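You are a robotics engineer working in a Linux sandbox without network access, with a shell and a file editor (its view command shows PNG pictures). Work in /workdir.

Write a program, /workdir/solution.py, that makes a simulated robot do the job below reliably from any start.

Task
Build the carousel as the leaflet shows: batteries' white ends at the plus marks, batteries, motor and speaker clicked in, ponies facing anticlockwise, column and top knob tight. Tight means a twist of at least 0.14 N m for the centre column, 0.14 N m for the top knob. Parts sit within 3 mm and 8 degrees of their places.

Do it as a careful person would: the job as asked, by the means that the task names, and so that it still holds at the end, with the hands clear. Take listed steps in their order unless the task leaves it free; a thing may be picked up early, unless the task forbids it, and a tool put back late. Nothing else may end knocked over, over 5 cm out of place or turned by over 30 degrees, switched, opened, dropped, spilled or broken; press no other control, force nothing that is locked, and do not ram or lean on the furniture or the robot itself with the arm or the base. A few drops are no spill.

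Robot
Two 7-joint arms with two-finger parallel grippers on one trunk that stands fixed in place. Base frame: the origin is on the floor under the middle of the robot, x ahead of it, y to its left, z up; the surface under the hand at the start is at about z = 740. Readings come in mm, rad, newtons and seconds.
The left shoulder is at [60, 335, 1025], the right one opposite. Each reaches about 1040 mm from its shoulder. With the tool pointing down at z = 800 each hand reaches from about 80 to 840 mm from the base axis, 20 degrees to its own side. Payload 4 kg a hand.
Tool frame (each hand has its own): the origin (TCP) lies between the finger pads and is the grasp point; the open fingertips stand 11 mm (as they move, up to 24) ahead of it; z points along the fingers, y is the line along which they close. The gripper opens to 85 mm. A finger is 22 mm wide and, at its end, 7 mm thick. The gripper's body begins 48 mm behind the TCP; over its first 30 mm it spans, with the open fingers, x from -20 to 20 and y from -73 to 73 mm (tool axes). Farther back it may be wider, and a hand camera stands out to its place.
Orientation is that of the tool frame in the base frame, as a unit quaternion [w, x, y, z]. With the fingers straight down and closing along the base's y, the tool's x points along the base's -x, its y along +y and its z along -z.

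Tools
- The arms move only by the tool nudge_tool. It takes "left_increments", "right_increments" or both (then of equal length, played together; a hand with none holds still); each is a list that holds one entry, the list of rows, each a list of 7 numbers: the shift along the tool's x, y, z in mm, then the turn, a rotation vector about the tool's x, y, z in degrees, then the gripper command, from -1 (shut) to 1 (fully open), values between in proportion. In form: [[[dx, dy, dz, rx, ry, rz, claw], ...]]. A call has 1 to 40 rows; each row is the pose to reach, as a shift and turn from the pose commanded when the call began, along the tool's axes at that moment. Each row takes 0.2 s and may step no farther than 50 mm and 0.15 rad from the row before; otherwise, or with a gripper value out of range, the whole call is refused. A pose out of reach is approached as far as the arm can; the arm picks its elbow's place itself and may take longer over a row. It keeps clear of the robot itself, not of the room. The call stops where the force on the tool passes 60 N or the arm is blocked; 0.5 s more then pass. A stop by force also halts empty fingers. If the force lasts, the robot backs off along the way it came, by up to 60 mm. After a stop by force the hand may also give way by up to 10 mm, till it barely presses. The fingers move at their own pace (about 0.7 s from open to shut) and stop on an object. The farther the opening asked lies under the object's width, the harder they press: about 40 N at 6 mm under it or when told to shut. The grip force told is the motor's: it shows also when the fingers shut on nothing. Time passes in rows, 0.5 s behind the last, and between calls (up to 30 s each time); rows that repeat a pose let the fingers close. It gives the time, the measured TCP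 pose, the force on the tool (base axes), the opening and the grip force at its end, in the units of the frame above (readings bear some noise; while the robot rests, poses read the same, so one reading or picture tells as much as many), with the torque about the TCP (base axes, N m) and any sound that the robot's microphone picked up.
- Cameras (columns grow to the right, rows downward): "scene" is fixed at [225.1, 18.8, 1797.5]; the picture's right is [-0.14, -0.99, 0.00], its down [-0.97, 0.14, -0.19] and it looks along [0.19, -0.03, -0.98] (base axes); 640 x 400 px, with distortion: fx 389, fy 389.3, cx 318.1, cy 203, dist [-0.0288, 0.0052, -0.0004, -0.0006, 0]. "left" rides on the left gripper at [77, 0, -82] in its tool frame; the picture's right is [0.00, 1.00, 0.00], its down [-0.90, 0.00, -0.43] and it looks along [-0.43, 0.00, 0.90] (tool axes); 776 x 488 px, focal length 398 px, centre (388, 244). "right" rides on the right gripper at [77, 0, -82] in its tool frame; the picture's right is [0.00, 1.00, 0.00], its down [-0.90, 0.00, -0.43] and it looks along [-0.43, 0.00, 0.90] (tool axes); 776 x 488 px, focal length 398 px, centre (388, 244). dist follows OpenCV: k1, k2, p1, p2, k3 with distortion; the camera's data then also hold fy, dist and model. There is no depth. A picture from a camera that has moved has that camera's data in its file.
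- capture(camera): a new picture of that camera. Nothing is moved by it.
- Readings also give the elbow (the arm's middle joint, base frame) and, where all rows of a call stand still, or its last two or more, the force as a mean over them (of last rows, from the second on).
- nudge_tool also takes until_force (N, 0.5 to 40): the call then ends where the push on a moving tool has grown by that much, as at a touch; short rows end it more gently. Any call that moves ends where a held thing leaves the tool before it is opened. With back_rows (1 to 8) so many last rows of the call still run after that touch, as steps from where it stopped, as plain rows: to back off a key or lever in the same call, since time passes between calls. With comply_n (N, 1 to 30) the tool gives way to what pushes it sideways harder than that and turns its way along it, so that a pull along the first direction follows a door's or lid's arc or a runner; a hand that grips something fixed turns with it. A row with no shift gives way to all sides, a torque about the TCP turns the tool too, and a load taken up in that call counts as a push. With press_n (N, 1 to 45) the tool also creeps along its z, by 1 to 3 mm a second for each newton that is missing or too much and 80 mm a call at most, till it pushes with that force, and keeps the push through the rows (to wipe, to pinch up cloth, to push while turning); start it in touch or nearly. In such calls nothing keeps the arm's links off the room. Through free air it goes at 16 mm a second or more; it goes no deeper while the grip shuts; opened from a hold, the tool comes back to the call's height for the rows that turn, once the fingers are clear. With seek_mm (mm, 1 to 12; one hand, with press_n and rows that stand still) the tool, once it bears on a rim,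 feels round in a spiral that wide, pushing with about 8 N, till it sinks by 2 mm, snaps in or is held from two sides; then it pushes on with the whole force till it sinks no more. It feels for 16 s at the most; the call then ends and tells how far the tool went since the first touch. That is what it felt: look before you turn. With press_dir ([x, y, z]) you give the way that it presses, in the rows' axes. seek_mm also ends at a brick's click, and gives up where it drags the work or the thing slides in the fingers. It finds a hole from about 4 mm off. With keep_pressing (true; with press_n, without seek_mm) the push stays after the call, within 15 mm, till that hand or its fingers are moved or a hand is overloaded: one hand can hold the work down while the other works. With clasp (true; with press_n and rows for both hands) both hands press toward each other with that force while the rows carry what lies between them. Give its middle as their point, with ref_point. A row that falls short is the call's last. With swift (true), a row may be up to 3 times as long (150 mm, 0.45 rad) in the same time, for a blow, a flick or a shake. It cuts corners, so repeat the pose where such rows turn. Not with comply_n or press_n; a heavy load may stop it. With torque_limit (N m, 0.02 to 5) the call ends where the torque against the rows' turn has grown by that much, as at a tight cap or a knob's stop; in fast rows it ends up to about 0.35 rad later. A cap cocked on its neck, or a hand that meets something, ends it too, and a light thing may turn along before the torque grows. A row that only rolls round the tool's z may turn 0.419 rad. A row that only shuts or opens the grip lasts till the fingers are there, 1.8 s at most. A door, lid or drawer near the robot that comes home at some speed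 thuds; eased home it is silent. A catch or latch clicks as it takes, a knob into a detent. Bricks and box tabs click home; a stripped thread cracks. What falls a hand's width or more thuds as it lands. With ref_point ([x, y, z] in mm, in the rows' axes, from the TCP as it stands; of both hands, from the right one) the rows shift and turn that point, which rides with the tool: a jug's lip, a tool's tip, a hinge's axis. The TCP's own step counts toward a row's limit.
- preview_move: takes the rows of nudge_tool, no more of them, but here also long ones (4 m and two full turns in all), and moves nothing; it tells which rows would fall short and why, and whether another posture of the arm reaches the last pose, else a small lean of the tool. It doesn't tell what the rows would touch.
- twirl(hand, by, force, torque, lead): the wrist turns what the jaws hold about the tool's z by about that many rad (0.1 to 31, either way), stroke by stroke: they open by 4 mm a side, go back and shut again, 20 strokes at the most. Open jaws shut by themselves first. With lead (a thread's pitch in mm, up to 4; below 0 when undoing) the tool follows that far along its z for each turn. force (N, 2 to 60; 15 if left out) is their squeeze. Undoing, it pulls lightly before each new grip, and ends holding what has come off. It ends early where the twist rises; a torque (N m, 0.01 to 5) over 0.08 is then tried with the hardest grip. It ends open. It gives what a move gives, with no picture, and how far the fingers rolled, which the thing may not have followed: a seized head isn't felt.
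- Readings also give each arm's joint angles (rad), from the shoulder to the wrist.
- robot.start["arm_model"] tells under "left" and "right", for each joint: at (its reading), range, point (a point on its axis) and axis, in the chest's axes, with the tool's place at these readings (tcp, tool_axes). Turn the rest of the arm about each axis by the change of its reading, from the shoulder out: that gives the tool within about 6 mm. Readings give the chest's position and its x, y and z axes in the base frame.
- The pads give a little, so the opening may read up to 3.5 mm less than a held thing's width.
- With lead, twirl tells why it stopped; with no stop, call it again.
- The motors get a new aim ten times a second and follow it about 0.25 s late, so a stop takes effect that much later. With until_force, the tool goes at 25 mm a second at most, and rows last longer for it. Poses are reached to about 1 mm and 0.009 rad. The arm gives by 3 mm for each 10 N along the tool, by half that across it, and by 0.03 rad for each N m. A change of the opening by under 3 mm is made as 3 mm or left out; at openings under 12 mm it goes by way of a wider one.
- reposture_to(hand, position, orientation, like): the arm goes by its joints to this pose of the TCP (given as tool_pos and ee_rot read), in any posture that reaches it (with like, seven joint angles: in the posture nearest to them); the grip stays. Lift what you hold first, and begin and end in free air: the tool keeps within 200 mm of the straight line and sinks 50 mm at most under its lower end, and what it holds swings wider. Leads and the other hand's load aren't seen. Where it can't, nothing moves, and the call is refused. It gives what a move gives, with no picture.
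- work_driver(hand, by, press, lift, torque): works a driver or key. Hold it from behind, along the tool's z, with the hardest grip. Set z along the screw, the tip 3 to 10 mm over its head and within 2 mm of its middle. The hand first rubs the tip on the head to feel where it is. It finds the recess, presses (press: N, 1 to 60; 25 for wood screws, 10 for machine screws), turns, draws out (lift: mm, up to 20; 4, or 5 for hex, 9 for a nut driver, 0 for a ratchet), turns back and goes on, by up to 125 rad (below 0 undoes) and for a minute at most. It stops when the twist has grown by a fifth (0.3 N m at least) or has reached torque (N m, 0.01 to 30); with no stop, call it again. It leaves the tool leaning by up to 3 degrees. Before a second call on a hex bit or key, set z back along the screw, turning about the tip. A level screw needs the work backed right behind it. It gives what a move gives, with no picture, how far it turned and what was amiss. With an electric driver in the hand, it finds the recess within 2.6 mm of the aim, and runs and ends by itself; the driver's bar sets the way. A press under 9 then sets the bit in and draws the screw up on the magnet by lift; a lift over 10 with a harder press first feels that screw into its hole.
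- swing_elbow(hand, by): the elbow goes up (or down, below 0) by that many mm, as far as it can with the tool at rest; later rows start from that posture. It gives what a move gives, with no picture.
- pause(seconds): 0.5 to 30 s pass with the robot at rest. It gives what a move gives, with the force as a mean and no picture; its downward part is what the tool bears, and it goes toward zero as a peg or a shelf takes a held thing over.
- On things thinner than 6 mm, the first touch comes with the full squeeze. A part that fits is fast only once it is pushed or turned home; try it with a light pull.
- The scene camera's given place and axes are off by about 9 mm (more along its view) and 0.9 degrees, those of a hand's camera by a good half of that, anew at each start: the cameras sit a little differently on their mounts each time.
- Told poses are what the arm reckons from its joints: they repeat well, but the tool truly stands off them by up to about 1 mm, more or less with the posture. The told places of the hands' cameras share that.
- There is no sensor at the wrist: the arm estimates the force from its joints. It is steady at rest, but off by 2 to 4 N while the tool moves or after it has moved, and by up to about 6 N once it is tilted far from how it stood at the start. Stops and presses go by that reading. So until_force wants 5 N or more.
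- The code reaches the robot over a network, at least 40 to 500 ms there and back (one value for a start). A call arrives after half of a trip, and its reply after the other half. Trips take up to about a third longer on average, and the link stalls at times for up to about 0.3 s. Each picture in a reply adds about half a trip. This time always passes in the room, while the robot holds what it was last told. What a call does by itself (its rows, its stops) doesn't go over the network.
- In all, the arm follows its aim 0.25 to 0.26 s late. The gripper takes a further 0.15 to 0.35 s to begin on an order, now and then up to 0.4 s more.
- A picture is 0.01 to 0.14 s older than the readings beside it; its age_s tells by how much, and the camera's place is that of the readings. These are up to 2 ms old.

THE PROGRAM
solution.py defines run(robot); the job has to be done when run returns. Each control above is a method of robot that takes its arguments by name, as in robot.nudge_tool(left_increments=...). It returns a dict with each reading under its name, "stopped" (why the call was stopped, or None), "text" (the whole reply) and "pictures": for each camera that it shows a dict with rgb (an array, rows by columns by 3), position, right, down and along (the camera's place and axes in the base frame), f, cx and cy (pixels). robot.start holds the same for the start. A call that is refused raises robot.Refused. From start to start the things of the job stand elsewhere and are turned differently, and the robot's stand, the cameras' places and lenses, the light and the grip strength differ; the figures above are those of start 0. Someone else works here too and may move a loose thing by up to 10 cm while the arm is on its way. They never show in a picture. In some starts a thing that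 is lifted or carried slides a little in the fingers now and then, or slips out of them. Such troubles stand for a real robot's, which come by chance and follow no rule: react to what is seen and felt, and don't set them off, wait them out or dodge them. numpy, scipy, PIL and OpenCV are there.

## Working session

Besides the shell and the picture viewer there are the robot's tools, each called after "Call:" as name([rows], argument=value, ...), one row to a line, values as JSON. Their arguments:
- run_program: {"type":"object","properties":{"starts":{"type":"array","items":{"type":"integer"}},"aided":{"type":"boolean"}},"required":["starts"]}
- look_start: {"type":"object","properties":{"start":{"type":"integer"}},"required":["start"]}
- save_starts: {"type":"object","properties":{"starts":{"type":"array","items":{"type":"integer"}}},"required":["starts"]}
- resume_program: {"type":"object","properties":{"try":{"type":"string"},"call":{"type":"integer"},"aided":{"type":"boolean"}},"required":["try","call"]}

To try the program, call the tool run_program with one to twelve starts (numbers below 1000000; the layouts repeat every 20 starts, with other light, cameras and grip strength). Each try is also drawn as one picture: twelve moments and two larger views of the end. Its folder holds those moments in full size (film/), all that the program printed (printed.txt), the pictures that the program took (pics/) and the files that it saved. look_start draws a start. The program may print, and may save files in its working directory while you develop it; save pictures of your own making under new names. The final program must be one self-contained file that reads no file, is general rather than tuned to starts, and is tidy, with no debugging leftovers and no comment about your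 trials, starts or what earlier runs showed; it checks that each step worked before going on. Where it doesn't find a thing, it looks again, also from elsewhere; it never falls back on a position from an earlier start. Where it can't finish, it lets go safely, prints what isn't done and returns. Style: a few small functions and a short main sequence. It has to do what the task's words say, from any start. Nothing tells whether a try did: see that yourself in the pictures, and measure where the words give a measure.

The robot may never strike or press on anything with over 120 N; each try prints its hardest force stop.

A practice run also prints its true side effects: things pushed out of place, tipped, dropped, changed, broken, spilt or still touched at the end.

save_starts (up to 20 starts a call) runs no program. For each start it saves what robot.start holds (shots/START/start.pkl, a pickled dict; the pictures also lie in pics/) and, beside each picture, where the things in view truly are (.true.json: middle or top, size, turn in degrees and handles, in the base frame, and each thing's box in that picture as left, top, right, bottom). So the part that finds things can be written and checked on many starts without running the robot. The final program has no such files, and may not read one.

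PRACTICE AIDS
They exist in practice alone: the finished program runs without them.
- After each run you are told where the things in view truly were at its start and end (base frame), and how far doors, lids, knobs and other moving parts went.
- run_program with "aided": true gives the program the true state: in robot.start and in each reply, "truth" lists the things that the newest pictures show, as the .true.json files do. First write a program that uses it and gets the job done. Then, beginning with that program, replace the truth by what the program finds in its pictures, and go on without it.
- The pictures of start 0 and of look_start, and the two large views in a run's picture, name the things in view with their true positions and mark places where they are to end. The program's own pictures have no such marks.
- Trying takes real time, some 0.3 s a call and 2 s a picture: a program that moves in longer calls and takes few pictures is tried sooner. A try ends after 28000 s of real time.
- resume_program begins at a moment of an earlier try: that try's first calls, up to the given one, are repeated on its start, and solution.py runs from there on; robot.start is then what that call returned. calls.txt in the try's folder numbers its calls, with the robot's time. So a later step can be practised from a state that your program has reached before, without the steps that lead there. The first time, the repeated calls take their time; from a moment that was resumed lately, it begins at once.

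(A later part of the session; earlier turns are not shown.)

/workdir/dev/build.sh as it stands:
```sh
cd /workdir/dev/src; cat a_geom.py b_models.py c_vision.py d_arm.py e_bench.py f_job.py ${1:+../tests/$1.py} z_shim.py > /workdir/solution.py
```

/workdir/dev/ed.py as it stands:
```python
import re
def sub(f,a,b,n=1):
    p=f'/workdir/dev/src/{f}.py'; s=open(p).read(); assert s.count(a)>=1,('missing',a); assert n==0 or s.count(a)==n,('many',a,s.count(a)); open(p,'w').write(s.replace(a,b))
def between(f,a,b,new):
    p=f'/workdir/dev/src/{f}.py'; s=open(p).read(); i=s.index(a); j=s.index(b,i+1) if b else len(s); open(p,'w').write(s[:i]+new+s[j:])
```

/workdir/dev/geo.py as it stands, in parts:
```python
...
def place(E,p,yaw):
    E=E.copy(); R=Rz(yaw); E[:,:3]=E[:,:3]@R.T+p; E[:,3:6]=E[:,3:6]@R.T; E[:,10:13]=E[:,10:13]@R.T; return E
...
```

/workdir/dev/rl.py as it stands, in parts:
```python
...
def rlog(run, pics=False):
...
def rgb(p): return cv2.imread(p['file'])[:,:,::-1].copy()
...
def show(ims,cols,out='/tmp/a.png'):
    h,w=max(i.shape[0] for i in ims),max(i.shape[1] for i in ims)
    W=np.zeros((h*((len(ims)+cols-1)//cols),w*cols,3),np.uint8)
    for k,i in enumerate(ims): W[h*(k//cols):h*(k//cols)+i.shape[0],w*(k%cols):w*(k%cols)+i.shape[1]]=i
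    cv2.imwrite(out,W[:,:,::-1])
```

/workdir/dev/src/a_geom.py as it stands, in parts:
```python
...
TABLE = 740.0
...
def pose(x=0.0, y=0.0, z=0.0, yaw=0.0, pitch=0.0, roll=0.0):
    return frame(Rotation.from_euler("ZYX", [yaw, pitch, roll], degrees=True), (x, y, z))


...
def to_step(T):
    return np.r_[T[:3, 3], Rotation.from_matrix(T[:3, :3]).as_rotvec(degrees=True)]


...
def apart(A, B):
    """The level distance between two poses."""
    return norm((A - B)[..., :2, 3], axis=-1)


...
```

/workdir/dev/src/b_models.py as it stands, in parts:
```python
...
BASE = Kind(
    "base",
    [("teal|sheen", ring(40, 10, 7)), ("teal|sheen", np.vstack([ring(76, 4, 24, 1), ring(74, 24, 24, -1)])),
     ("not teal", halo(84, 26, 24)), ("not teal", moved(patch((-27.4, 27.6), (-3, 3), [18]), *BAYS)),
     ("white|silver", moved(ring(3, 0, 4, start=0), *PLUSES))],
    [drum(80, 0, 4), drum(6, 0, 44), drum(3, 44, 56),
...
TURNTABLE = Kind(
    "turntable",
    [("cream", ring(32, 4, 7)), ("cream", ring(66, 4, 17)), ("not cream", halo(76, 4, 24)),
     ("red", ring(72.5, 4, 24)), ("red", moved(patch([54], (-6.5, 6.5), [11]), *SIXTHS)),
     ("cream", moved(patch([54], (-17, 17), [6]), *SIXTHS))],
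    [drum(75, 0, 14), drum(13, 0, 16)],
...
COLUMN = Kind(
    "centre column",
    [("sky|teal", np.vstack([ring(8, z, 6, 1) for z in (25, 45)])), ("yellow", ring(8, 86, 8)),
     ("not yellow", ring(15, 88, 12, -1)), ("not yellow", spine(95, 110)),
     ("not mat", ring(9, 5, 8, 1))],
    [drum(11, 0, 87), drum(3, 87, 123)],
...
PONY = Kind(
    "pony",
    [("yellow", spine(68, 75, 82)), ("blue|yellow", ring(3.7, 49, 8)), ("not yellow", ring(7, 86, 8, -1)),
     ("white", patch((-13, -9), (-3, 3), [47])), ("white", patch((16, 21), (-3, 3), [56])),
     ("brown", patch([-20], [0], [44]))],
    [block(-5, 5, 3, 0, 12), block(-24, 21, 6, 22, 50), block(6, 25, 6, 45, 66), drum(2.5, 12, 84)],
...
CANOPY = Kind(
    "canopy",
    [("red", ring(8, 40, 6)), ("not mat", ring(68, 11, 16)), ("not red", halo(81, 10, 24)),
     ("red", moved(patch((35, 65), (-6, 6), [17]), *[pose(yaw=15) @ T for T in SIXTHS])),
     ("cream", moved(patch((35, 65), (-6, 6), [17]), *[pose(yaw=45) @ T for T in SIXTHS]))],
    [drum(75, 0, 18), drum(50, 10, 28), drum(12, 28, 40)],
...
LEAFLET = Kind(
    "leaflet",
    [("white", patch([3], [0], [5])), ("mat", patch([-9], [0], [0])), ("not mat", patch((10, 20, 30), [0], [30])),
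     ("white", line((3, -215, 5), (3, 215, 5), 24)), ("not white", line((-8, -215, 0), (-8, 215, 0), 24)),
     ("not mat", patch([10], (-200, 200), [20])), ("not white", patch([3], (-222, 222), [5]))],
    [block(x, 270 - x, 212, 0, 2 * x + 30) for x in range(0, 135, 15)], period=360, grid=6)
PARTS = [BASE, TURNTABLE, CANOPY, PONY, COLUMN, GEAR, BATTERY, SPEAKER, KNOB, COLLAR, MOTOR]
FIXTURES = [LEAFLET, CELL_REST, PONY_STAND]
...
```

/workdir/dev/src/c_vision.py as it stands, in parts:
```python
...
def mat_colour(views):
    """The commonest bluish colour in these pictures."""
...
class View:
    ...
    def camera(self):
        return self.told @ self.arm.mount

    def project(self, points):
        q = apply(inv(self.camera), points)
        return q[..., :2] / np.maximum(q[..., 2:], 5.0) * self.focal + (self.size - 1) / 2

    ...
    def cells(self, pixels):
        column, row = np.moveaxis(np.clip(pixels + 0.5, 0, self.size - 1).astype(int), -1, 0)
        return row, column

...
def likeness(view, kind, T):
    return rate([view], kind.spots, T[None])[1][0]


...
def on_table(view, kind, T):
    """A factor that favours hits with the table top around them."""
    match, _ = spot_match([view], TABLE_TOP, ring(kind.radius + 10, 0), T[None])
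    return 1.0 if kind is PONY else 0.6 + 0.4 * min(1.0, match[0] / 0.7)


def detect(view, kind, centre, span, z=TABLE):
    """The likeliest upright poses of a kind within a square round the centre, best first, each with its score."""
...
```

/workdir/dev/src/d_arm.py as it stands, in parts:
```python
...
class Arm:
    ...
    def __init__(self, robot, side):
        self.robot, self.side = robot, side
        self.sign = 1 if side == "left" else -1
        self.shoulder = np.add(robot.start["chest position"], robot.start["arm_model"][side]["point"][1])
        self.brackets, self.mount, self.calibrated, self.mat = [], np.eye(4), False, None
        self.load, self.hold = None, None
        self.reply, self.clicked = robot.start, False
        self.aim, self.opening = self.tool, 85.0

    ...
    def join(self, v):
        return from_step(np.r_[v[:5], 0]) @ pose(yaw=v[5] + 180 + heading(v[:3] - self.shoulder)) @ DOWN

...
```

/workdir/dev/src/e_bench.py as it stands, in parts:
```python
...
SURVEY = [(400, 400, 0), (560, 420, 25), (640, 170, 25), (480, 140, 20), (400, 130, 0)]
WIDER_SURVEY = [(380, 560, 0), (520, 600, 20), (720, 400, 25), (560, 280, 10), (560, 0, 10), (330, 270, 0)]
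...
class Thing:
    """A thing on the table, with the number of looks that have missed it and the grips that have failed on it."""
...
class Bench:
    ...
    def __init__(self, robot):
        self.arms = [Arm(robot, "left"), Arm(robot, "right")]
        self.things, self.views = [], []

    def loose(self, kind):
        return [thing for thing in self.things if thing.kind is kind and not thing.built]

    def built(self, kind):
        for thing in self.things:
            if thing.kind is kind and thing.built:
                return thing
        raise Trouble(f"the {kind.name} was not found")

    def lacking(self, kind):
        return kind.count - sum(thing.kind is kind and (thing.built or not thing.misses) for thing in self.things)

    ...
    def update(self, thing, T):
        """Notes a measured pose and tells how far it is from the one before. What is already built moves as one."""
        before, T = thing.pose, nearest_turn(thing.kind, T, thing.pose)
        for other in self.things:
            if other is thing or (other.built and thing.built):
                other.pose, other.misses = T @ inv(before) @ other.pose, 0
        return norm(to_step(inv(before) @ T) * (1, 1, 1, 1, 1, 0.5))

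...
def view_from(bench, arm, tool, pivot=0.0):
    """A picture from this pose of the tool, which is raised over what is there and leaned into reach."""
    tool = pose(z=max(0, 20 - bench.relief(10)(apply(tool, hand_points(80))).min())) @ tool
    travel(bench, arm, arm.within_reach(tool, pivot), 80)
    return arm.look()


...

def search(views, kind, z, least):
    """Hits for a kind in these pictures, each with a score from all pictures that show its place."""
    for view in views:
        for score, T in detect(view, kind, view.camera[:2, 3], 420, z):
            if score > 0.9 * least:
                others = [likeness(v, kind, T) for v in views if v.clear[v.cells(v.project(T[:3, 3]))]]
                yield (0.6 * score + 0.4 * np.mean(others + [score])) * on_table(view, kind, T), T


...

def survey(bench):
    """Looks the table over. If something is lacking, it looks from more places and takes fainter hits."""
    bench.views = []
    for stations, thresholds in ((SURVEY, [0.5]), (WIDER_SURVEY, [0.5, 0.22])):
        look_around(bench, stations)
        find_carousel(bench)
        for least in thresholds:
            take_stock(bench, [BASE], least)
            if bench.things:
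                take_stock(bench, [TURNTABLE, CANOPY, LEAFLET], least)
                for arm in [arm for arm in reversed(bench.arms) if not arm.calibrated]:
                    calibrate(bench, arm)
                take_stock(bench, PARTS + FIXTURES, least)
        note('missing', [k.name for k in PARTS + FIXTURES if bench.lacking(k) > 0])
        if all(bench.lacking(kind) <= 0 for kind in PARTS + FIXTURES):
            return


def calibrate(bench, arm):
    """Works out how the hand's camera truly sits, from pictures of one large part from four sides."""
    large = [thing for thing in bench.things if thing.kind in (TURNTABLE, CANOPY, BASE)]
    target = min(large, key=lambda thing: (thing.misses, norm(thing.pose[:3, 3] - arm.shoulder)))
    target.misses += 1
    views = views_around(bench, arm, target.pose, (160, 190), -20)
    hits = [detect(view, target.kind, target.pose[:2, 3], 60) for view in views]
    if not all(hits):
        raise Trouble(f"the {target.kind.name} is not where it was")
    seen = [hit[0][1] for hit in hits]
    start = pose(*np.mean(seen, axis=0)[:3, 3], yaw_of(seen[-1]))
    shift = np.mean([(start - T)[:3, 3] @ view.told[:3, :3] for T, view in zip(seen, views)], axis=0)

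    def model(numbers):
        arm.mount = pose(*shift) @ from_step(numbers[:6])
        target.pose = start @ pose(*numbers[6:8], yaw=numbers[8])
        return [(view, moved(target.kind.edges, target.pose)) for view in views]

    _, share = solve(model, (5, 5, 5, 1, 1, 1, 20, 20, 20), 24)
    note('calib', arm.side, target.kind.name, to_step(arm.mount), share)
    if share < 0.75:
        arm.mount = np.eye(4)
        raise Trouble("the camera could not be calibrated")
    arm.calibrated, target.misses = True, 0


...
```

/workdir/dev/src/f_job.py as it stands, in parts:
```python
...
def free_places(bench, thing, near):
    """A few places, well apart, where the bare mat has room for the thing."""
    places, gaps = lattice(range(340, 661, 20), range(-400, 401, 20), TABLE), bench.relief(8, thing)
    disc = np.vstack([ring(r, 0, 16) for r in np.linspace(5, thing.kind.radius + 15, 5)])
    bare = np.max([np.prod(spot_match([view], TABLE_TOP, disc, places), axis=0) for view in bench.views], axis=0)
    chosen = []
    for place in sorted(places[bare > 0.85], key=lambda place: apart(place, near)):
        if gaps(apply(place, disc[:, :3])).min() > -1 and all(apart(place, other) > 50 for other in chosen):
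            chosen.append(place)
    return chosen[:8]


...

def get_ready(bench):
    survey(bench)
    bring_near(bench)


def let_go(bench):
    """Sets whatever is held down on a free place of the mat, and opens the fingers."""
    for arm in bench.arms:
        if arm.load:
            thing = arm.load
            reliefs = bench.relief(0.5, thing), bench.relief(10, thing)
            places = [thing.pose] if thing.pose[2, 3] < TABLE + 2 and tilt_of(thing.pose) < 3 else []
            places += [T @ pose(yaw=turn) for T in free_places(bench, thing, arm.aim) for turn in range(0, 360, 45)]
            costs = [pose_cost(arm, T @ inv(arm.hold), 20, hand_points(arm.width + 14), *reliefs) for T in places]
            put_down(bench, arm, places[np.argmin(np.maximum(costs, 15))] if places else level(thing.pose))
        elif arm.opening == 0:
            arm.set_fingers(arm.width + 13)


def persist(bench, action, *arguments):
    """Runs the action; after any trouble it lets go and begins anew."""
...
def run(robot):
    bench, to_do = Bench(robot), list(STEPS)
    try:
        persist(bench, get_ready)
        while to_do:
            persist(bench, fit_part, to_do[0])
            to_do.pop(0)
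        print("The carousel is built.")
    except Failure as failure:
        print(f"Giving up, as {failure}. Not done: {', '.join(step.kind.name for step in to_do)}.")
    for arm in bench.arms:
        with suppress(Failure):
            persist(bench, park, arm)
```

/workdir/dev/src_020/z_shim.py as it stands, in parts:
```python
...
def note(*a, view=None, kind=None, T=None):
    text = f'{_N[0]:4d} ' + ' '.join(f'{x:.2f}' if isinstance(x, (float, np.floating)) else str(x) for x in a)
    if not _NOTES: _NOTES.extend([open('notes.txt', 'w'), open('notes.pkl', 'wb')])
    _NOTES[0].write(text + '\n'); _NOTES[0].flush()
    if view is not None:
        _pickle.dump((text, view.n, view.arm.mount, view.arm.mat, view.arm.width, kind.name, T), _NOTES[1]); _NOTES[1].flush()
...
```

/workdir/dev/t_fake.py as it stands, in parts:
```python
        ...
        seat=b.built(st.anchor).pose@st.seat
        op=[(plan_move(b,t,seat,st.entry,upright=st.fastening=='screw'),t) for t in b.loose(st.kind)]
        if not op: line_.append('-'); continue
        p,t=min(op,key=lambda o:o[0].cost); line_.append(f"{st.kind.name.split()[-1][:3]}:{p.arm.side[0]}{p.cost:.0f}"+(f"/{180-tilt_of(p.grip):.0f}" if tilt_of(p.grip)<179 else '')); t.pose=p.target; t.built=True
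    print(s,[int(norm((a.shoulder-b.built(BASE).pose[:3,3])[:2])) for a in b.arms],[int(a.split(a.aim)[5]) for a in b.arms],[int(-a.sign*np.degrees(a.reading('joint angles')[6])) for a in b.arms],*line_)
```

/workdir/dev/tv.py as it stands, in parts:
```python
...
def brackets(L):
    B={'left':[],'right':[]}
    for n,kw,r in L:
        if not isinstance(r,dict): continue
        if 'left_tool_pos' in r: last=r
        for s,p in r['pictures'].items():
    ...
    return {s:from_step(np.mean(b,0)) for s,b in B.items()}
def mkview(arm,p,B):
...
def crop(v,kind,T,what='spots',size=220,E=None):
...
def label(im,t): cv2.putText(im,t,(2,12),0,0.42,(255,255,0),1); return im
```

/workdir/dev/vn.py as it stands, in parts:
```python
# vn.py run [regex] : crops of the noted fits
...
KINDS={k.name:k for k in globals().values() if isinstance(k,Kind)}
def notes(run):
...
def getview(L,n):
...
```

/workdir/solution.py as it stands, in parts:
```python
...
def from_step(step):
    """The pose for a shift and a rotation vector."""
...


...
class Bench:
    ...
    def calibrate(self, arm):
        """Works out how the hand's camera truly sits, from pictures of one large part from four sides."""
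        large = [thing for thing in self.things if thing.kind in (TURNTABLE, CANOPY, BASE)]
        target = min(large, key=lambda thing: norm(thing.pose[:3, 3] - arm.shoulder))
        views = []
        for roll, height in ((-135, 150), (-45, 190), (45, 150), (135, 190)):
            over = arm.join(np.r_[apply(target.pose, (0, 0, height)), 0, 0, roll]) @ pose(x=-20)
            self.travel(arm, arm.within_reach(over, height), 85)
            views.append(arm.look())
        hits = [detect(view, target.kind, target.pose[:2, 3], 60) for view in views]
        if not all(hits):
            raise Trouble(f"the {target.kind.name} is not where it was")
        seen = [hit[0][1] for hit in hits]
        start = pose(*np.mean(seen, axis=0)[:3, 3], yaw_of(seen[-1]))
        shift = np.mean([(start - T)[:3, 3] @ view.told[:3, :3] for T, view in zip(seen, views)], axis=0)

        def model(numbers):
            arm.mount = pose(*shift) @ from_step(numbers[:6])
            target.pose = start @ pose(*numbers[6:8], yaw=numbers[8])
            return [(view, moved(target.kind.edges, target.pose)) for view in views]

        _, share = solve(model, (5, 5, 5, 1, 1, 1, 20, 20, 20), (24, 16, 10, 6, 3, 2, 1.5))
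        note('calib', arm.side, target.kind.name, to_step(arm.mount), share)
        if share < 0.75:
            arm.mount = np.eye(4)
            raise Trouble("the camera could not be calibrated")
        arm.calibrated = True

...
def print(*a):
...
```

```bash
cd /workdir/dev; cat > /tmp/e2.py <<'EOF'
from ed import *
sub('e_bench','self.things, self.views = [], []','self.things, self.views = [], {}')
sub('e_bench','norm(to_step(inv(before) @ T) * (1, 1, 1, 1, 1, 0.5))','norm(to_step(inv(before) @ T))')
sub('e_bench','''        return kind.count - sum(thing.kind is kind and (thing.built or not thing.misses) for thing in self.things)''',
'''        return kind.count > sum(thing.kind is kind and (thing.built or not thing.misses) for thing in self.things)''')
between('e_bench','def search(','def calibrate','''def search(bench, kind, z, least):
    """Hits for a kind in the survey's pictures, each with a score from all pictures that show its place."""
    views = bench.views.values()
    for view in views:
        for score, T in detect(view, kind, view.camera[:2, 3], 420, z):
            if score > 0.9 * least:
                others = [likeness(v, kind, T) for v in views if v.clear[v.cells(v.project(T[:3, 3]))]]
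                yield (0.6 * score + 0.4 * np.mean(others + [score])) * on_table(view, kind, T), T


def take_stock(bench, kinds, least):
    """Looks in the survey's pictures for the things of these kinds whose places are not known."""
    def worth(kind, score, T):
        near = {thing.kind for thing in bench.things if apart(T, thing.pose) < max(kind.radius, thing.kind.radius)}
        score -= max([0] + [apart(T, thing.pose) - 450 for thing in bench.things if thing.kind is BASE]) / 600
        return 0 if kind in near else score / 2 if kind in PARTS and near & set(PARTS) else score

    for kind in filter(bench.lacking, kinds):
        hits = list(search(bench, kind, TABLE + 5 * (kind is PONY), least))
        while hits and bench.lacking(kind):
            score, T = hits.pop(np.argmax([worth(kind, *hit) for hit in hits]))
            if worth(kind, score, T) > least:
                note('found', kind.name, worth(kind, score, T), T[:2, 3])
                bench.things.append(Thing(kind, T, built=kind is BASE))


def survey(bench, kinds):
    """Looks the table over for these kinds. If one is lacking, it looks from more places and takes fainter hits."""
    for stations in (SURVEY, WIDER_SURVEY):
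        for arm in [arm for arm in bench.arms if (arm, stations[-1]) not in bench.views]:
            for x, y, lean in stations:
                tool = arm.join(np.array([x, y * arm.sign, TABLE + 285, 0, 0, 0])) @ pose(pitch=lean)
                bench.views[arm, (x, y, lean)] = view_from(bench, arm, tool)
            arm.mat = mat_colour([bench.views[arm, station] for station in SURVEY])
        take_stock(bench, kinds, 0.5)
        note('missing', [k.name for k in kinds if bench.lacking(k)])
        if not any(map(bench.lacking, kinds)):
            return
    take_stock(bench, [kind for kind in kinds if kind in PARTS], 0.22)


def find_again(bench, kind, anchor):
    """Looks the table over afresh for parts of this kind, and for what is built if that was missed."""
    bench.views.clear()
    survey(bench, [kind])
    if anchor.misses:
        hits = search(bench, anchor.kind, anchor.pose[2, 3], 0.4)
        bench.update(anchor, max(hits, key=lambda hit: hit[0], default=(0, anchor.pose))[1])


''')
sub('e_bench','    arm.calibrated, target.misses = True, 0\n','    target.misses = 0\n')
sub('d_arm','self.brackets, self.mount, self.calibrated, self.mat = [], np.eye(4), False, None','self.brackets, self.mount, self.mat = [], np.eye(4), None')
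sub('f_job','''        survey(bench)
    for _ in range(8):''','''        find_again(bench, step.kind, anchor)
    for _ in range(8):''')
between('f_job','def get_ready','def let_go','''def get_ready(bench):
    """Calibrates both cameras on the large parts, and then finds everything."""
    bench.views.clear()
    survey(bench, [BASE, TURNTABLE, CANOPY, COLUMN, LEAFLET])
    for arm in reversed(bench.arms):
        calibrate(bench, arm)
    bench.things.clear()
    survey(bench, PARTS + FIXTURES)


''')
sub('f_job','''        persist(bench, get_ready)
''','''        persist(bench, get_ready)
        persist(bench, bring_near)
''')
sub('f_job','for view in bench.views]','for view in bench.views.values()]')
sub('e_bench','''    large = [thing for thing in bench.things if thing.kind in (TURNTABLE, CANOPY, BASE)]
''','''    large = [bench.built(BASE), *bench.loose(TURNTABLE), *bench.loose(CANOPY)]
''')
EOF
PYTHONPATH=. python /tmp/e2.py; sh build.sh; sed -i "s/plan_move(b,t,seat,st.entry,upright=st.fastening=='screw')/plan_move(b,t,seat,st.entry,st.kind.period,[0] if st.fastening=='screw' else LEANS)/; s/{p.arm.side\[0\]}/{p.arm.side[0] if p.arm else '?'}/" t_fake.py; python - <<'EOF'
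s=open('t_fake.py').read()
s=s.replace("        p,t=min(op,key=lambda o:o[0].cost);","        p,t=min(op,key=lambda o:o[0].cost)\n        if p.arm is None: line_.append('none'); continue\n       ")
open('t_fake.py','w').write(s)
EOF
time python t_fake.py
```

```text
0 0 [631, 566] [-159, 179] [-144, 149] bat:l1 bat:r1000 spe:l0 mot:r1 gea:r0 tur:l0 col:r0 pon:l2 pon:l0 pon:l0 pon:r0 pon:r1 pon:r4 can:r0 col:r0 -
0 1 [648, 666] [-165, 154] [-157, 142] bat:r1 bat:r3 spe:l0 mot:l1 gea:l0 tur:l0 col:r0 pon:l3 pon:l0 pon:l0 pon:l0 pon:r1 pon:l5 can:r1 col:l1 -
0 2 [694, 610] [-148, 178] [-141, 149] bat:r1 bat:r8/8 spe:r0 mot:r0 gea:r0 tur:l2 col:r0 pon:r3 pon:l0 pon:l0 pon:r1 pon:r2 pon:r7/4 can:r0 col:r0 -
0 3 [518, 573] [-164, 163] [-152, 145] bat:l1 bat:r4/8 spe:l1 mot:l3 gea:r0 tur:l0 col:r0 pon:r2 pon:l4 pon:l2 pon:l0 pon:l0 pon:l2/4 can:r0 col:r0 -
0 4 [556, 717] [162, 154] [141, 139] bat:l1 bat:l1 spe:l0 mot:l0 gea:r4/4 tur:l0 col:l1 pon:l0 pon:l2 pon:l3 pon:l3 pon:l0 pon:l0 can:l0 col:l0 -
0 5 [584, 691] [-169, 147] [-142, 140] bat:l3 bat:l4 spe:l0 mot:l0 gea:r5 tur:l0 col:r2 pon:l2 pon:l0 pon:l0 pon:l0 pon:l2 pon:l7 can:l1 col:l0 -
0 6 [674, 745] [-167, 159] [-154, 143] bat:l1 bat:l10/14 spe:l3/4 mot:r4 gea:r6/8 tur:l0 col:r1000 pon:l0 pon:l3 pon:l10/8 pon:l7/4 pon:l1 pon:l0 can:l5/8 col:r9/14 -
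0 7 [551, 647] [-173, 137] [-151, 136] bat:l1 bat:l4 spe:l0 mot:l3 gea:r0 tur:l0 col:r0 pon:l0 pon:l2 pon:r6 pon:l2 pon:l0 pon:l0 can:r0 col:r1 -
0 8 [664, 677] [-163, 165] [-153, 139] bat:r1 bat:r4 spe:r0 mot:l1 gea:r1 tur:l0 col:r1 pon:l0 pon:l0 pon:r1 pon:r4 pon:l7/4 pon:l1 can:r2 col:r2 -
0 9 [610, 762] [171, 147] [156, 140] bat:l2 bat:l4 spe:l0 mot:r12/20 gea:l1 tur:l0 col:r1000 pon:l2 pon:l6 pon:l3 pon:l0 pon:l0 pon:l0 can:l3/4 col:l1 -
0 10 [577, 764] [-177, 154] [167, 144] bat:l1 bat:r5/4 spe:l0 mot:l2 gea:l3 tur:l0 col:r1000 pon:l1 pon:l0 pon:l0 pon:l1 pon:l4 pon:l3 can:l0 col:l5/4 -
0 11 [594, 535] [-157, -178] [-141, -152] bat:r1 bat:r5/8 spe:r0 mot:r1 gea:r0 tur:l0 col:r0 pon:l0 pon:l0 pon:r1 pon:r3 pon:l3 pon:l0 can:r0 col:r0 -
0 12 [556, 582] [-159, 179] [-147, 149] bat:r1 bat:r1 spe:l0 mot:l0 gea:r0 tur:l0 col:r0 pon:r1 pon:r3 pon:l2 pon:l0 pon:l0 pon:l0 can:r0 col:r0 -
0 13 [515, 678] [-169, 144] [-159, 136] bat:l1 bat:l3 spe:l0 mot:l1 gea:l1 tur:l0 col:r1 pon:l4 pon:l3 pon:l0 pon:l0 pon:l2/4 pon:l5/8 can:l1 col:l1 -
0 14 [694, 745] [-169, 154] [-150, 141] bat:l2 bat:l7 spe:l0 mot:l4/4 gea:r6/8 tur:l2 col:r1000 pon:l0 pon:r6/4 pon:l10/8 pon:l9/8 pon:l1 pon:l0 can:r8/14 col:r8/14 -
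0 15 [591, 618] [-163, 156] [-141, 144] bat:r2 bat:r2 spe:r0 mot:r0 gea:r0 tur:l0 col:r0 pon:r2 pon:r4 pon:l1 pon:l0 pon:l0 pon:l0 can:r0 col:r0 -
0 16 [580, 680] [-159, 162] [-146, 143] bat:r4 bat:r3 spe:l0 mot:l2 gea:r1 tur:l0 col:r1 pon:l3 pon:l4 pon:l1 pon:l0 pon:l0 pon:l1 can:r2 col:l1 -
0 17 [562, 641] [-169, 165] [-155, 144] bat:r2 bat:r4 spe:l0 mot:r0 gea:r1 tur:l0 col:r0 pon:l0 pon:l1 pon:r2 pon:l4 pon:l1 pon:l0 can:r0 col:l4 -
0 18 [662, 624] [-164, 169] [-150, 148] bat:l1 bat:r13/20 spe:r0 mot:r0 gea:r0 tur:l0 col:r0 pon:l0 pon:l0 pon:r1 pon:r3 pon:l3 pon:l0 can:r0 col:r0 -
0 19 [670, 638] [-160, 172] [-146, 133] bat:r2 bat:r3 spe:r0 mot:r0 gea:r1 tur:l0 col:r0 pon:r1 pon:r2 pon:r4 pon:l1 pon:l0 pon:l0 can:r0 col:r0 -
real	0m47.853s
user	0m47.170s
sys	0m0.843s
```

```bash
cd /workdir/dev; cat > /tmp/e3.py <<'EOF'
from ed import *
sub('e_bench','''    def model(numbers):
        arm.mount = pose(*shift) @ from_step(numbers[:6])''','''    before = arm.mount

    def model(numbers):
        arm.mount = pose(*shift) @ before @ from_step(numbers[:6])''')
sub('e_bench','axis=0)\n\n    before = arm.mount','axis=0)\n    before = arm.mount')
sub('e_bench','        arm.mount = np.eye(4)\n','        arm.mount = before\n')
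EOF
PYTHONPATH=. python /tmp/e3.py; sh build.sh; python -m pyflakes ../solution.py 2>&1 | head; python -c "
import ast,builtins
src=open('/workdir/solution.py').read(); t=ast.parse(src)
names={n.id for n in ast.walk(t) if isinstance(n,ast.Name) and isinstance(n.ctx,ast.Load)}
defs={n.id for n in ast.walk(t) if isinstance(n,ast.Name) and not isinstance(n.ctx,ast.Load)}|{n.name for n in ast.walk(t) if isinstance(n,(ast.FunctionDef,ast.ClassDef,ast.ExceptHandler))}|{n.arg for n in ast.walk(t) if isinstance(n,ast.arg)}|{(n.asname or n.name) for n in ast.walk(t) if isinstance(n,ast.alias)}
attrs={n.attr for n in ast.walk(t) if isinstance(n,ast.Attribute)}
print('undefined',names-defs-set(dir(builtins))); print('unused',defs-names-attrs)
" | tee /dev/null; grep -n "bench\.\(travel\|sight\|park\|cross\|survey\|missing\|search\)" src/*; cp -r src src_025
```

```text
python3.13: No module named pyflakes
undefined set()
unused {'__getattr__', '_tb', '_', 'debug_hold'}
```

Call:
run_program(starts=[0,5,6,9,10,13,154,18], aided=true)

```text
start 0: the simulator could not run this start; take another

start 5: the simulator could not run this start; take another

start 6: the program ran to its end; ended at 1245 s after 656 calls; force stops 0; side effects: none; picture: runs/025_start6/film.png
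truly, at the start (base frame, mm): carousel base middle [681.0, 76.0, 768.0], turned 80.0 degrees; crown gear middle [651.0, -342.0, 748.0], turned -159.0 degrees; turntable middle [692.0, 397.0, 748.0], turned -91.0 degrees; pony middle [501.0, 386.0, 787.0], turned -112.0 degrees; pony middle [476.0, 325.0, 787.0], turned -112.0 degrees; pony middle [451.0, 264.0, 787.0], turned -112.0 degrees; pony middle [547.0, 367.0, 787.0], turned -112.0 degrees; pony middle [522.0, 306.0, 787.0], turned -112.0 degrees; pony middle [497.0, 245.0, 787.0], turned -112.0 degrees; striped canopy middle [650.0, -116.0, 760.0], turned -92.0 degrees; collar middle [819.0, -197.0, 744.0], turned -30.0 degrees; battery middle [508.0, -292.0, 747.0], turned 8.0 degrees; battery middle [490.0, 80.0, 747.0], turned 35.0 degrees; carousel motor middle [477.0, 164.0, 747.0], turned -113.0 degrees; speaker middle [621.0, 272.0, 746.0], turned 167.0 degrees; centre column middle [639.0, -281.0, 801.0], turned -91.0 degrees
truly, at the end (base frame, mm): top knob middle [440.0, -127.0, 755.0], turned 18.0 degrees; bridge plate middle [597.0, -545.0, 746.0], turned -93.0 degrees; pony stand middle [499.0, 315.0, 747.0], turned -113.0 degrees
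104 Trouble: the battery did not click in.
445 Trouble: the top knob is out of reach.
467 Trouble: the top knob is out of reach.
489 Trouble: the top knob is out of reach.
537 Trouble: the top knob is out of reach.
585 Trouble: the top knob is out of reach.
607 Trouble: the top knob is out of reach.
655 Trouble: the top knob is out of reach.
655 Giving up, as 7 tries did not work. Not done: top knob.

start 9: the simulator could not run this start; take another

start 10: the simulator could not run this start; take another

start 13: the simulator could not run this start; take another

start 154: the program ran to its end; ended at 1194 s after 469 calls; force stops 0; side effects: none; picture: runs/025_start154/film.png
truly, at the start (base frame, mm): carousel base middle [694.0, 55.0, 768.0], turned -92.0 degrees; crown gear middle [606.0, -397.0, 748.0], turned 132.0 degrees; turntable middle [709.0, 265.0, 748.0], turned -106.0 degrees; pony middle [445.0, 308.0, 787.0], turned -73.0 degrees; pony middle [465.0, 245.0, 787.0], turned -73.0 degrees; pony middle [484.0, 182.0, 787.0], turned -73.0 degrees; pony middle [493.0, 323.0, 787.0], turned -73.0 degrees; pony middle [513.0, 260.0, 787.0], turned -73.0 degrees; pony middle [532.0, 197.0, 787.0], turned -73.0 degrees; striped canopy middle [656.0, -193.0, 760.0], turned 176.0 degrees; collar middle [786.0, -328.0, 744.0], turned 64.0 degrees; battery middle [454.0, -170.0, 747.0], turned -82.0 degrees; battery middle [465.0, -231.0, 747.0], turned 90.0 degrees; carousel motor middle [430.0, -42.0, 747.0], turned 163.0 degrees; speaker middle [524.0, 54.0, 746.0], turned 167.0 degrees; centre column middle [704.0, -337.0, 801.0], turned -114.0 degrees
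truly, at the end (base frame, mm): carousel base middle [661.0, 70.0, 768.0], turned -93.0 degrees; turntable middle [661.0, 70.0, 778.0], turned -153.0 degrees; pony middle [614.0, 45.0, 816.0], turned -63.0 degrees; pony middle [659.0, 16.0, 816.0], turned -2.0 degrees; striped canopy middle [661.0, 70.0, 872.0], turned -153.0 degrees; collar middle [661.0, 70.0, 896.0], turned 92.0 degrees; top knob middle [661.0, 70.0, 915.0], turned -62.0 degrees; bridge plate middle [597.0, -595.0, 746.0], turned -93.0 degrees; green plug middle [627.0, 630.0, 747.0], turned -90.0 degrees; winch case middle [697.0, -590.0, 763.0], turned -88.0 degrees; pony stand middle [489.0, 252.0, 747.0], turned -73.0 degrees
468 The carousel is built.

start 18: the program ran to its end; ended at 791 s after 393 calls; force stops 0; side effects: none; picture: runs/025_start18/film.png
truly, at the start (base frame, mm): carousel base middle [607.0, -37.0, 768.0], turned -87.0 degrees; crown gear middle [471.0, -511.0, 748.0], turned -43.0 degrees; turntable middle [679.0, 168.0, 748.0], turned -170.0 degrees; pony middle [446.0, 266.0, 787.0], turned -103.0 degrees; pony middle [431.0, 202.0, 787.0], turned -103.0 degrees; pony middle [416.0, 138.0, 787.0], turned -103.0 degrees; pony middle [495.0, 255.0, 787.0], turned -103.0 degrees; pony middle [479.0, 191.0, 787.0], turned -103.0 degrees; pony middle [464.0, 126.0, 787.0], turned -103.0 degrees; striped canopy middle [600.0, -283.0, 760.0], turned 7.0 degrees; collar middle [569.0, -437.0, 744.0], turned 70.0 degrees; battery middle [555.0, 103.0, 747.0], turned -142.0 degrees; battery middle [467.0, 59.0, 747.0], turned -94.0 degrees; carousel motor middle [440.0, -74.0, 747.0], turned -125.0 degrees; speaker middle [420.0, -22.0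, 746.0], turned 171.0 degrees; centre column middle [561.0, -396.0, 801.0], turned -79.0 degrees
truly, at the end (base frame, mm): carousel base middle [607.0, -37.0, 768.0], turned -87.0 degrees; crown gear middle [471.0, -511.0, 748.0], turned -43.0 degrees; turntable middle [679.0, 168.0, 748.0], turned -170.0 degrees; pony middle [446.0, 266.0, 787.0], turned -103.0 degrees; pony middle [431.0, 202.0, 787.0], turned -103.0 degrees; pony middle [416.0, 138.0, 787.0], turned -103.0 degrees; pony middle [495.0, 255.0, 787.0], turned -103.0 degrees; pony middle [479.0, 191.0, 787.0], turned -103.0 degrees; pony middle [464.0, 126.0, 787.0], turned -103.0 degrees; striped canopy middle [600.0, -283.0, 760.0], turned 7.0 degrees; collar middle [569.0, -437.0, 744.0], turned 70.0 degrees; battery middle [555.0, 103.0, 747.0], turned -142.0 degrees; battery middle [467.0, 59.0, 747.0], turned -94.0 degrees; carousel motor middle [440.0, -74.0, 747.0], turned -125.0 degrees; speaker middle [420.0, -22.0, 746.0], turned 171.0 degrees; centre column middle [561.0, -396.0, 801.0], turned -79.0 degrees
56 Trouble: the base is not where it was.
112 Trouble: the base is not where it was.
168 Trouble: the base is not where it was.
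224 Trouble: the base is not where it was.
280 Trouble: the base is not where it was.
336 Trouble: the base is not where it was.
392 Trouble: the base is not where it was.
392 Giving up, as 7 tries did not work. Not done: battery, battery, speaker, motor, crown gear, turntable, centre column, pony, pony, pony, pony, pony, pony, canopy, collar, top knob.
```

```bash
cd /workdir/runs; ls -d 025*; head -50 025_start18/notes.txt | cut -c1-160; echo; grep -v "stroke" 025_start6/notes.txt | cut -c1-160 | sed -n '1,75p'; tail -40 025_start6/notes.txt | cut -c1-160
```

```text
025_start0
025_start10
025_start13
025_start154
025_start18
025_start5
025_start6
025_start9
  22 missing ['base', 'turntable', 'canopy', 'centre column', 'leaflet']
  48 missing ['base', 'turntable', 'canopy', 'centre column', 'leaflet']
  48 found base 0.25 [854.4   93.41]
  56 PRINT Trouble: the base is not where it was.
  78 missing ['turntable', 'canopy', 'centre column', 'leaflet']
 104 missing ['turntable', 'canopy', 'centre column', 'leaflet']
 112 PRINT Trouble: the base is not where it was.
 134 missing ['turntable', 'canopy', 'centre column', 'leaflet']
 160 missing ['turntable', 'canopy', 'centre column', 'leaflet']
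 168 PRINT Trouble: the base is not where it was.
 190 missing ['turntable', 'canopy', 'centre column', 'leaflet']
 216 missing ['turntable', 'canopy', 'centre column', 'leaflet']
 224 PRINT Trouble: the base is not where it was.
 246 missing ['turntable', 'canopy', 'centre column', 'leaflet']
 272 missing ['turntable', 'canopy', 'centre column', 'leaflet']
 280 PRINT Trouble: the base is not where it was.
 302 missing ['turntable', 'canopy', 'centre column', 'leaflet']
 328 missing ['turntable', 'canopy', 'centre column', 'leaflet']
 336 PRINT Trouble: the base is not where it was.
 358 missing ['turntable', 'canopy', 'centre column', 'leaflet']
 384 missing ['turntable', 'canopy', 'centre column', 'leaflet']
 392 PRINT Trouble: the base is not where it was.
 392 PRINT Giving up, as 7 tries did not work. Not done: battery, battery, speaker, motor, crown gear, turntable, centre column, pony, pony, pony, pony, pony, p

  22 found base 0.68 [683.99  73.08]
  22 found turntable 0.78 [696.83 395.02]
  22 found canopy 0.92 [ 647.94 -117.59]
  22 found centre column 0.78 [ 642.22 -284.47]
  22 found leaflet 0.81 [835.73  52.74]
  22 missing []
  30 calib right canopy [-2.22 -1.34  5.7   0.08  0.12  0.29] 0.98
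  39 calib left turntable [ 1.19 -0.14 -1.49 -0.6  -0.66 -0.12] 0.98
  39 found base 0.71 [681.42  77.35]
  39 found turntable 0.85 [692.4  397.84]
  39 found canopy 0.97 [ 649.84 -116.24]
  39 found pony 0.70 [495.98 245.7 ]
  39 found pony 0.66 [475.51 326.02]
  39 found pony 0.65 [503.52 386.94]
  39 found pony 0.65 [548.97 368.23]
  39 found pony 0.62 [449.72 265.31]
  39 found pony 0.62 [525.24 306.49]
  39 found centre column 0.84 [ 639.94 -280.44]
  39 found crown gear 0.93 [ 650.28 -343.28]
  39 found battery 0.81 [ 509.12 -291.86]
  39 found battery 0.75 [489.92  80.27]
  39 found speaker 0.93 [620.61 272.72]
  39 found top knob 0.91 [ 439.64 -126.44]
  39 found collar 0.91 [ 815.93 -197.34]
  39 found motor 0.66 [483.06 160.86]
  39 found leaflet 0.87 [829.81 141.4 ]
  39 found cell rest 0.91 [506.58 -42.48]
  39 found pony stand 0.81 [504.01 318.29]
  39 missing []
  39 plan battery left 1.25 True [490.  80. 767.   0.   0. -25.] [674.  35. 775.   0.   0.  16.]
  41 sight base 0.72 0.86 [ 0.11  1.17  0.    0.    0.   -0.11]
  43 sight battery 0.53 0.81 [0.11 0.2  0.   0.   0.   0.69]
  47 gripped battery 14.00 31.9
  51 hold battery [-0.09 -0.19  0.01  0.    0.02  0.4 ] 0.85
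  51 sight base 0.58 0.72 [-0.4   0.37  0.    0.    0.    0.15]
  53 insert battery (0, 0) [-0.15 -0.31  9.29] False z 17.09
  56 hold battery [ 0.01 -0.01  0.01 -0.   -0.03 -0.02] 0.85
  56 sight base 0.59 0.70 [0.16 0.16 0.   0.   0.   0.03]
  58 insert battery (0, 0) [-0.27  0.12  4.49] False z 12.29
  59    > heard: snap
  65 sight base 0.71 0.79 [-0.87  0.08  0.    0.    0.    0.11]
  65 confirm [-0.12 -0.06  0.    0.    0.   -0.16] 0.79
  65 plan battery left 9.56 True [ 508. -286.  769.  -14.   -2.  -27.] [684. 119. 776.  -2. -14.   9.]
  67 sight battery 0.58 0.85 [ 0.64  0.93  0.    0.    0.   -0.91]
  71 gripped battery 14.00 31.6
  75 hold battery [-0.52 -0.16  0.    0.01 -0.13 -0.11] 0.62
  75 sight base 0.41 0.70 [ 0.15 -0.58  0.    0.    0.   -0.28]
  77 insert battery (0, 0) [ 0.04 -0.05  7.92] False z 15.74
  80 hold battery [-1.31 -0.08  1.29  0.02  1.56  0.18] 0.67
  80 sight base 0.43 0.67 [-0.19 -0.15  0.    0.    0.    0.04]
  82 insert battery (0, 0) [ 0.19 -0.24  7.06] False z 14.83
  85 hold battery [-1.03 -0.01  0.88 -0.    1.69  0.17] 0.69
  85 sight base 0.42 0.71 [ 0.15  0.02  0.    0.    0.   -0.04]
  87 insert battery (0.8, 0) [ 0.56 -0.46  6.23] False z 14.18
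 104 PRINT Trouble: the battery did not click in.
 105 plan battery left 36.00 True [694. 117. 774.   0.   0.   9.] [690. 118. 775.   0.   0.   9.]
 108 sight base 0.68 0.85 [-7.23  0.99  0.    0.    0.   -1.2 ]
 116 round battery 0.83 [698.4  115.64 752.53] 10.92
 116 round battery 0.83 [698.4  115.64 752.53] 10.92
 116 round battery 0.83 [698.4  115.64 752.53] 10.92
 116 round battery 0.83 [698.4  115.64 752.53] 10.92
 120 gripped battery 13.70 31.6
 123 hold battery [-0.16 -0.24  0.03  0.    0.92  0.01] 0.84
 123 sight base 0.30 0.24 [-0.12 -3.31  0.    0.    0.    0.41]
 123 sight base 0.32 0.65 [-0.17 -5.98  0.    0.    0.    0.4 ]
 125 insert battery (0, 0) [-0.25 -0.48  4.37] False z 12.17
 126    > heard: snap
 132 sight base 0.47 0.73 [-0.68 -0.4   0.    0.    0.   -0.36]
 132 confirm [-0.04  0.61  0.    0.    0.   -0.4 ] 0.78
 132 plan speaker left 3.58 True [619. 273. 771.  -0.  -4.   6.] [739.  71. 775.  -1.  -4.  10.]
 134 sight speaker 0.77 0.95 [ 0.22 -0.41  0.    0.    0.    0.  ]
 138 gripped speaker 27.50 31.8
 142 hold speaker [ 0.12 -0.23 -0.03 -0.05 -0.21  0.  ] 0.89
 142 sight base 0.07 0.55 [-0.45 -0.13  0.    0.    0.    0.05]
 144 insert speaker (0, 0) [-0.78  0.03  0.68] False z 4.68
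 407 sight turntable 0.40 0.87 [-0.15  0.09  0.    0.    0.   -0.18]
 407 confirm [-0.46 -0.11  0.    0.    0.   -0.36] 0.78
 407 plan canopy left 5.46 True [ 647. -114.  795.   -4.   -7.    6.] [693.  82. 907.  -5.  -6. -19.]
 409 sight turntable 0.39 0.82 [ 0.03 -0.02  0.    0.    0.    0.03]
 412 sight canopy 0.91 0.96 [ 0.91  0.62  0.    0.    0.   -0.71]
 416 gripped canopy 23.60 31.8
 420 hold canopy [-0.07 -0.23 -0.04  0.09 -0.02 -0.21] 0.90
 422 insert canopy (0, 0) [ 0.1  -0.12 -0.69] False z 111.32
 427 confirm [ 0.08 -0.28  0.    0.    0.   -0.  ] 0.92
 427 plan collar right 9.56 True [ 810. -199.  768.    4.  -14.    5.] [690.  78. 920.   5. -13. -14.]
 430 sight collar 0.98 0.89 [ 3.57 -0.13  0.    0.    0.    0.  ]
 434 gripped collar 20.00 32.0
 438 hold collar [-0.51 -0.14  0.92  0.01  1.07 -0.  ] 0.82
 438 sight canopy 0.91 0.90 [ 0.14 -0.94  0.    0.    0.    0.67]
 440 insert collar (0, 0) [-0.33  0.42 -0.45] False z 151.60
 445 sight canopy 0.72 0.94 [-0.08 -0.57  0.    0.    0.    0.01]
 445 confirm [-0.09  0.63  0.    0.    0.    0.  ] 0.85
 445 PRINT Trouble: the top knob is out of reach.
 467 found top knob 0.56 [ 675.65 -480.02]
 467 missing []
 467 PRINT Trouble: the top knob is out of reach.
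 489 found top knob 0.52 [ 439.47 -114.84]
 489 missing []
 489 PRINT Trouble: the top knob is out of reach.
 511 missing ['top knob']
 537 found top knob 0.52 [ 605.04 -483.16]
 537 missing []
 537 PRINT Trouble: the top knob is out of reach.
 559 missing ['top knob']
 585 missing ['top knob']
 585 found top knob 0.43 [ 591.67 -483.74]
 585 PRINT Trouble: the top knob is out of reach.
 607 found top knob 0.52 [ 434.69 -136.87]
 607 missing []
 607 PRINT Trouble: the top knob is out of reach.
 629 missing ['top knob']
 655 missing ['top knob']
 655 found top knob 0.46 [ 711.56 -479.76]
 655 PRINT Trouble: the top knob is out of reach.
 655 PRINT Giving up, as 7 tries did not work. Not done: top knob.
```

```bash
cd /workdir/dev; S=370 python - <<'EOF'
from vn import *
run='025_start18'; L=rlog(run); N=notes(run)[:8]
show([label(crop(getview(L,n),KINDS[n[5]],n[6],'edges',370),n[0][:30]) for n in N],4)
EOF
```

```text
Traceback (most recent call last):
  File "<stdin>", line 3, in <module>
  File "/workdir/dev/rl.py", line 19, in show
    h,w=max(i.shape[0] for i in ims),max(i.shape[1] for i in ims)
        ~~~^^^^^^^^^^^^^^^^^^^^^^^^^
ValueError: max() iterable argument is empty
```

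View /tmp/a.png

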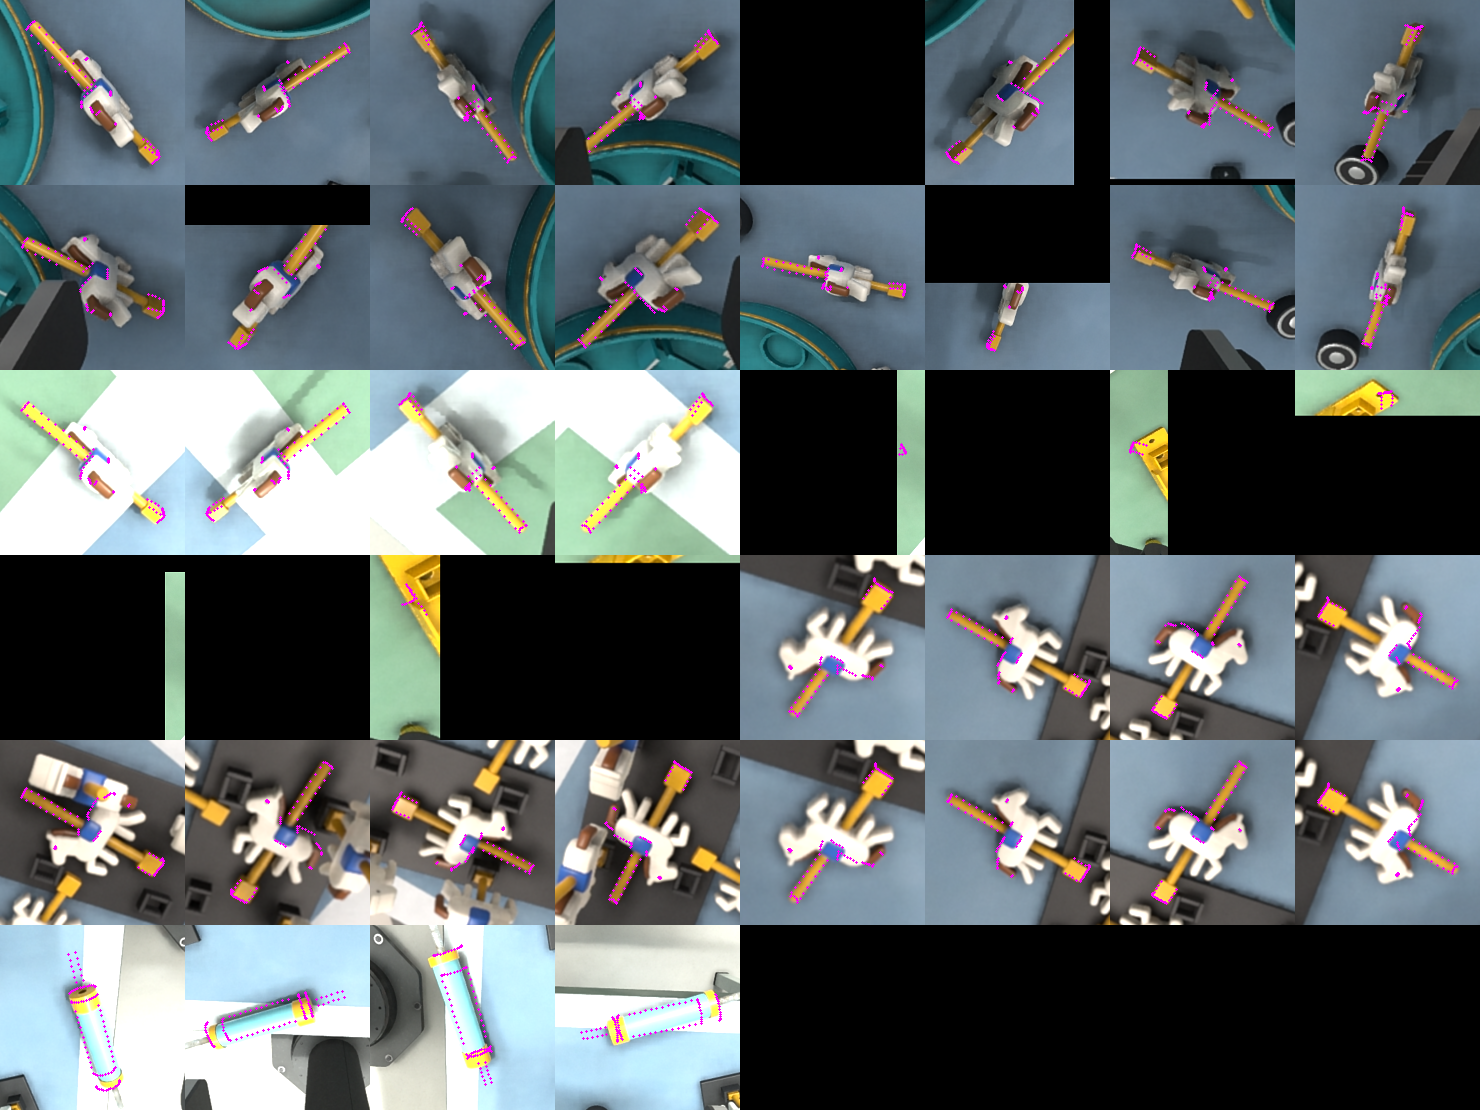

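```bash
cd /workdir/dev; for s in 0 5 9 10 13; do echo $s; ls ../runs/025_start$s; tail -2 ../runs/025_start$s/notes.txt; done; python - <<'EOF'
from tv import *
L=rlog('025_start18'); B=brackets(L); V=[]
arms={s:types.SimpleNamespace(side=s,mount=np.eye(4),width=85,mat=None) for s in ('left','right')}
for i,(n,kw,r) in enumerate(L[:23]):
    if n=='capture':
        p=r['pictures'][kw['camera']]; p['rgb']=rgb(p); V.append(mkview(arms[kw['camera']],p,B[kw['camera']]))
print(mat_colour(V[:5]),mat_colour(V[5:]))
show([cv2.resize(v.rgb.astype(np.uint8),None,fx=0.48,fy=0.48) for v in V],4)
EOF
```

```text
0
log.pkl
notes.pkl
notes.txt
pics
printed.txt
solution.py
 180 plan centre column right 0.00 True [ 655. -382.  826.    0.    0.    5.] [552. -60. 872.  -0.   0.   2.]
 183 sight centre column 0.87 0.77 [-0.65 -0.67  0.    0.    0.    0.  ]
5
log.pkl
notes.pkl
notes.txt
pics
printed.txt
solution.py
 188 stroke 7.13 [ 875.5 -130. ] 876.10 twist 0.01
 192 stroke 144.93 [ 874.4  -129.73] 875.72 twist 0.01
9
log.pkl
notes.pkl
notes.txt
pics
printed.txt
solution.py
 174 plan centre column left 0.00 True [521. -60. 826.   0.   0.  -4.] [645. 156. 872.   0.   0.  -6.]
 178 sight turntable 0.71 0.88 [ 0.17 -0.18  0.    0.    0.    0.08]
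10
log.pkl
notes.pkl
notes.txt
pics
printed.txt
solution.py
 173 plan centre column left 0.00 True [520.  81. 826.   0.   0.  -1.] [622. 187. 872.   0.   0.  -5.]
 177 sight turntable 0.67 0.92 [ 0.45 -0.38  0.    0.    0.   -0.08]
13
log.pkl
notes.pkl
notes.txt
pics
printed.txt
solution.py
 171    > stopped in row 19 (right hand): the torque grew by the amount asked; the commanded pose is now the measured one
 173 stroke 144.95 [874.8   0.7] 875.92 twist 0.00
[-0.07  0.05  4.87] [-0.08  0.05  5.08]
```

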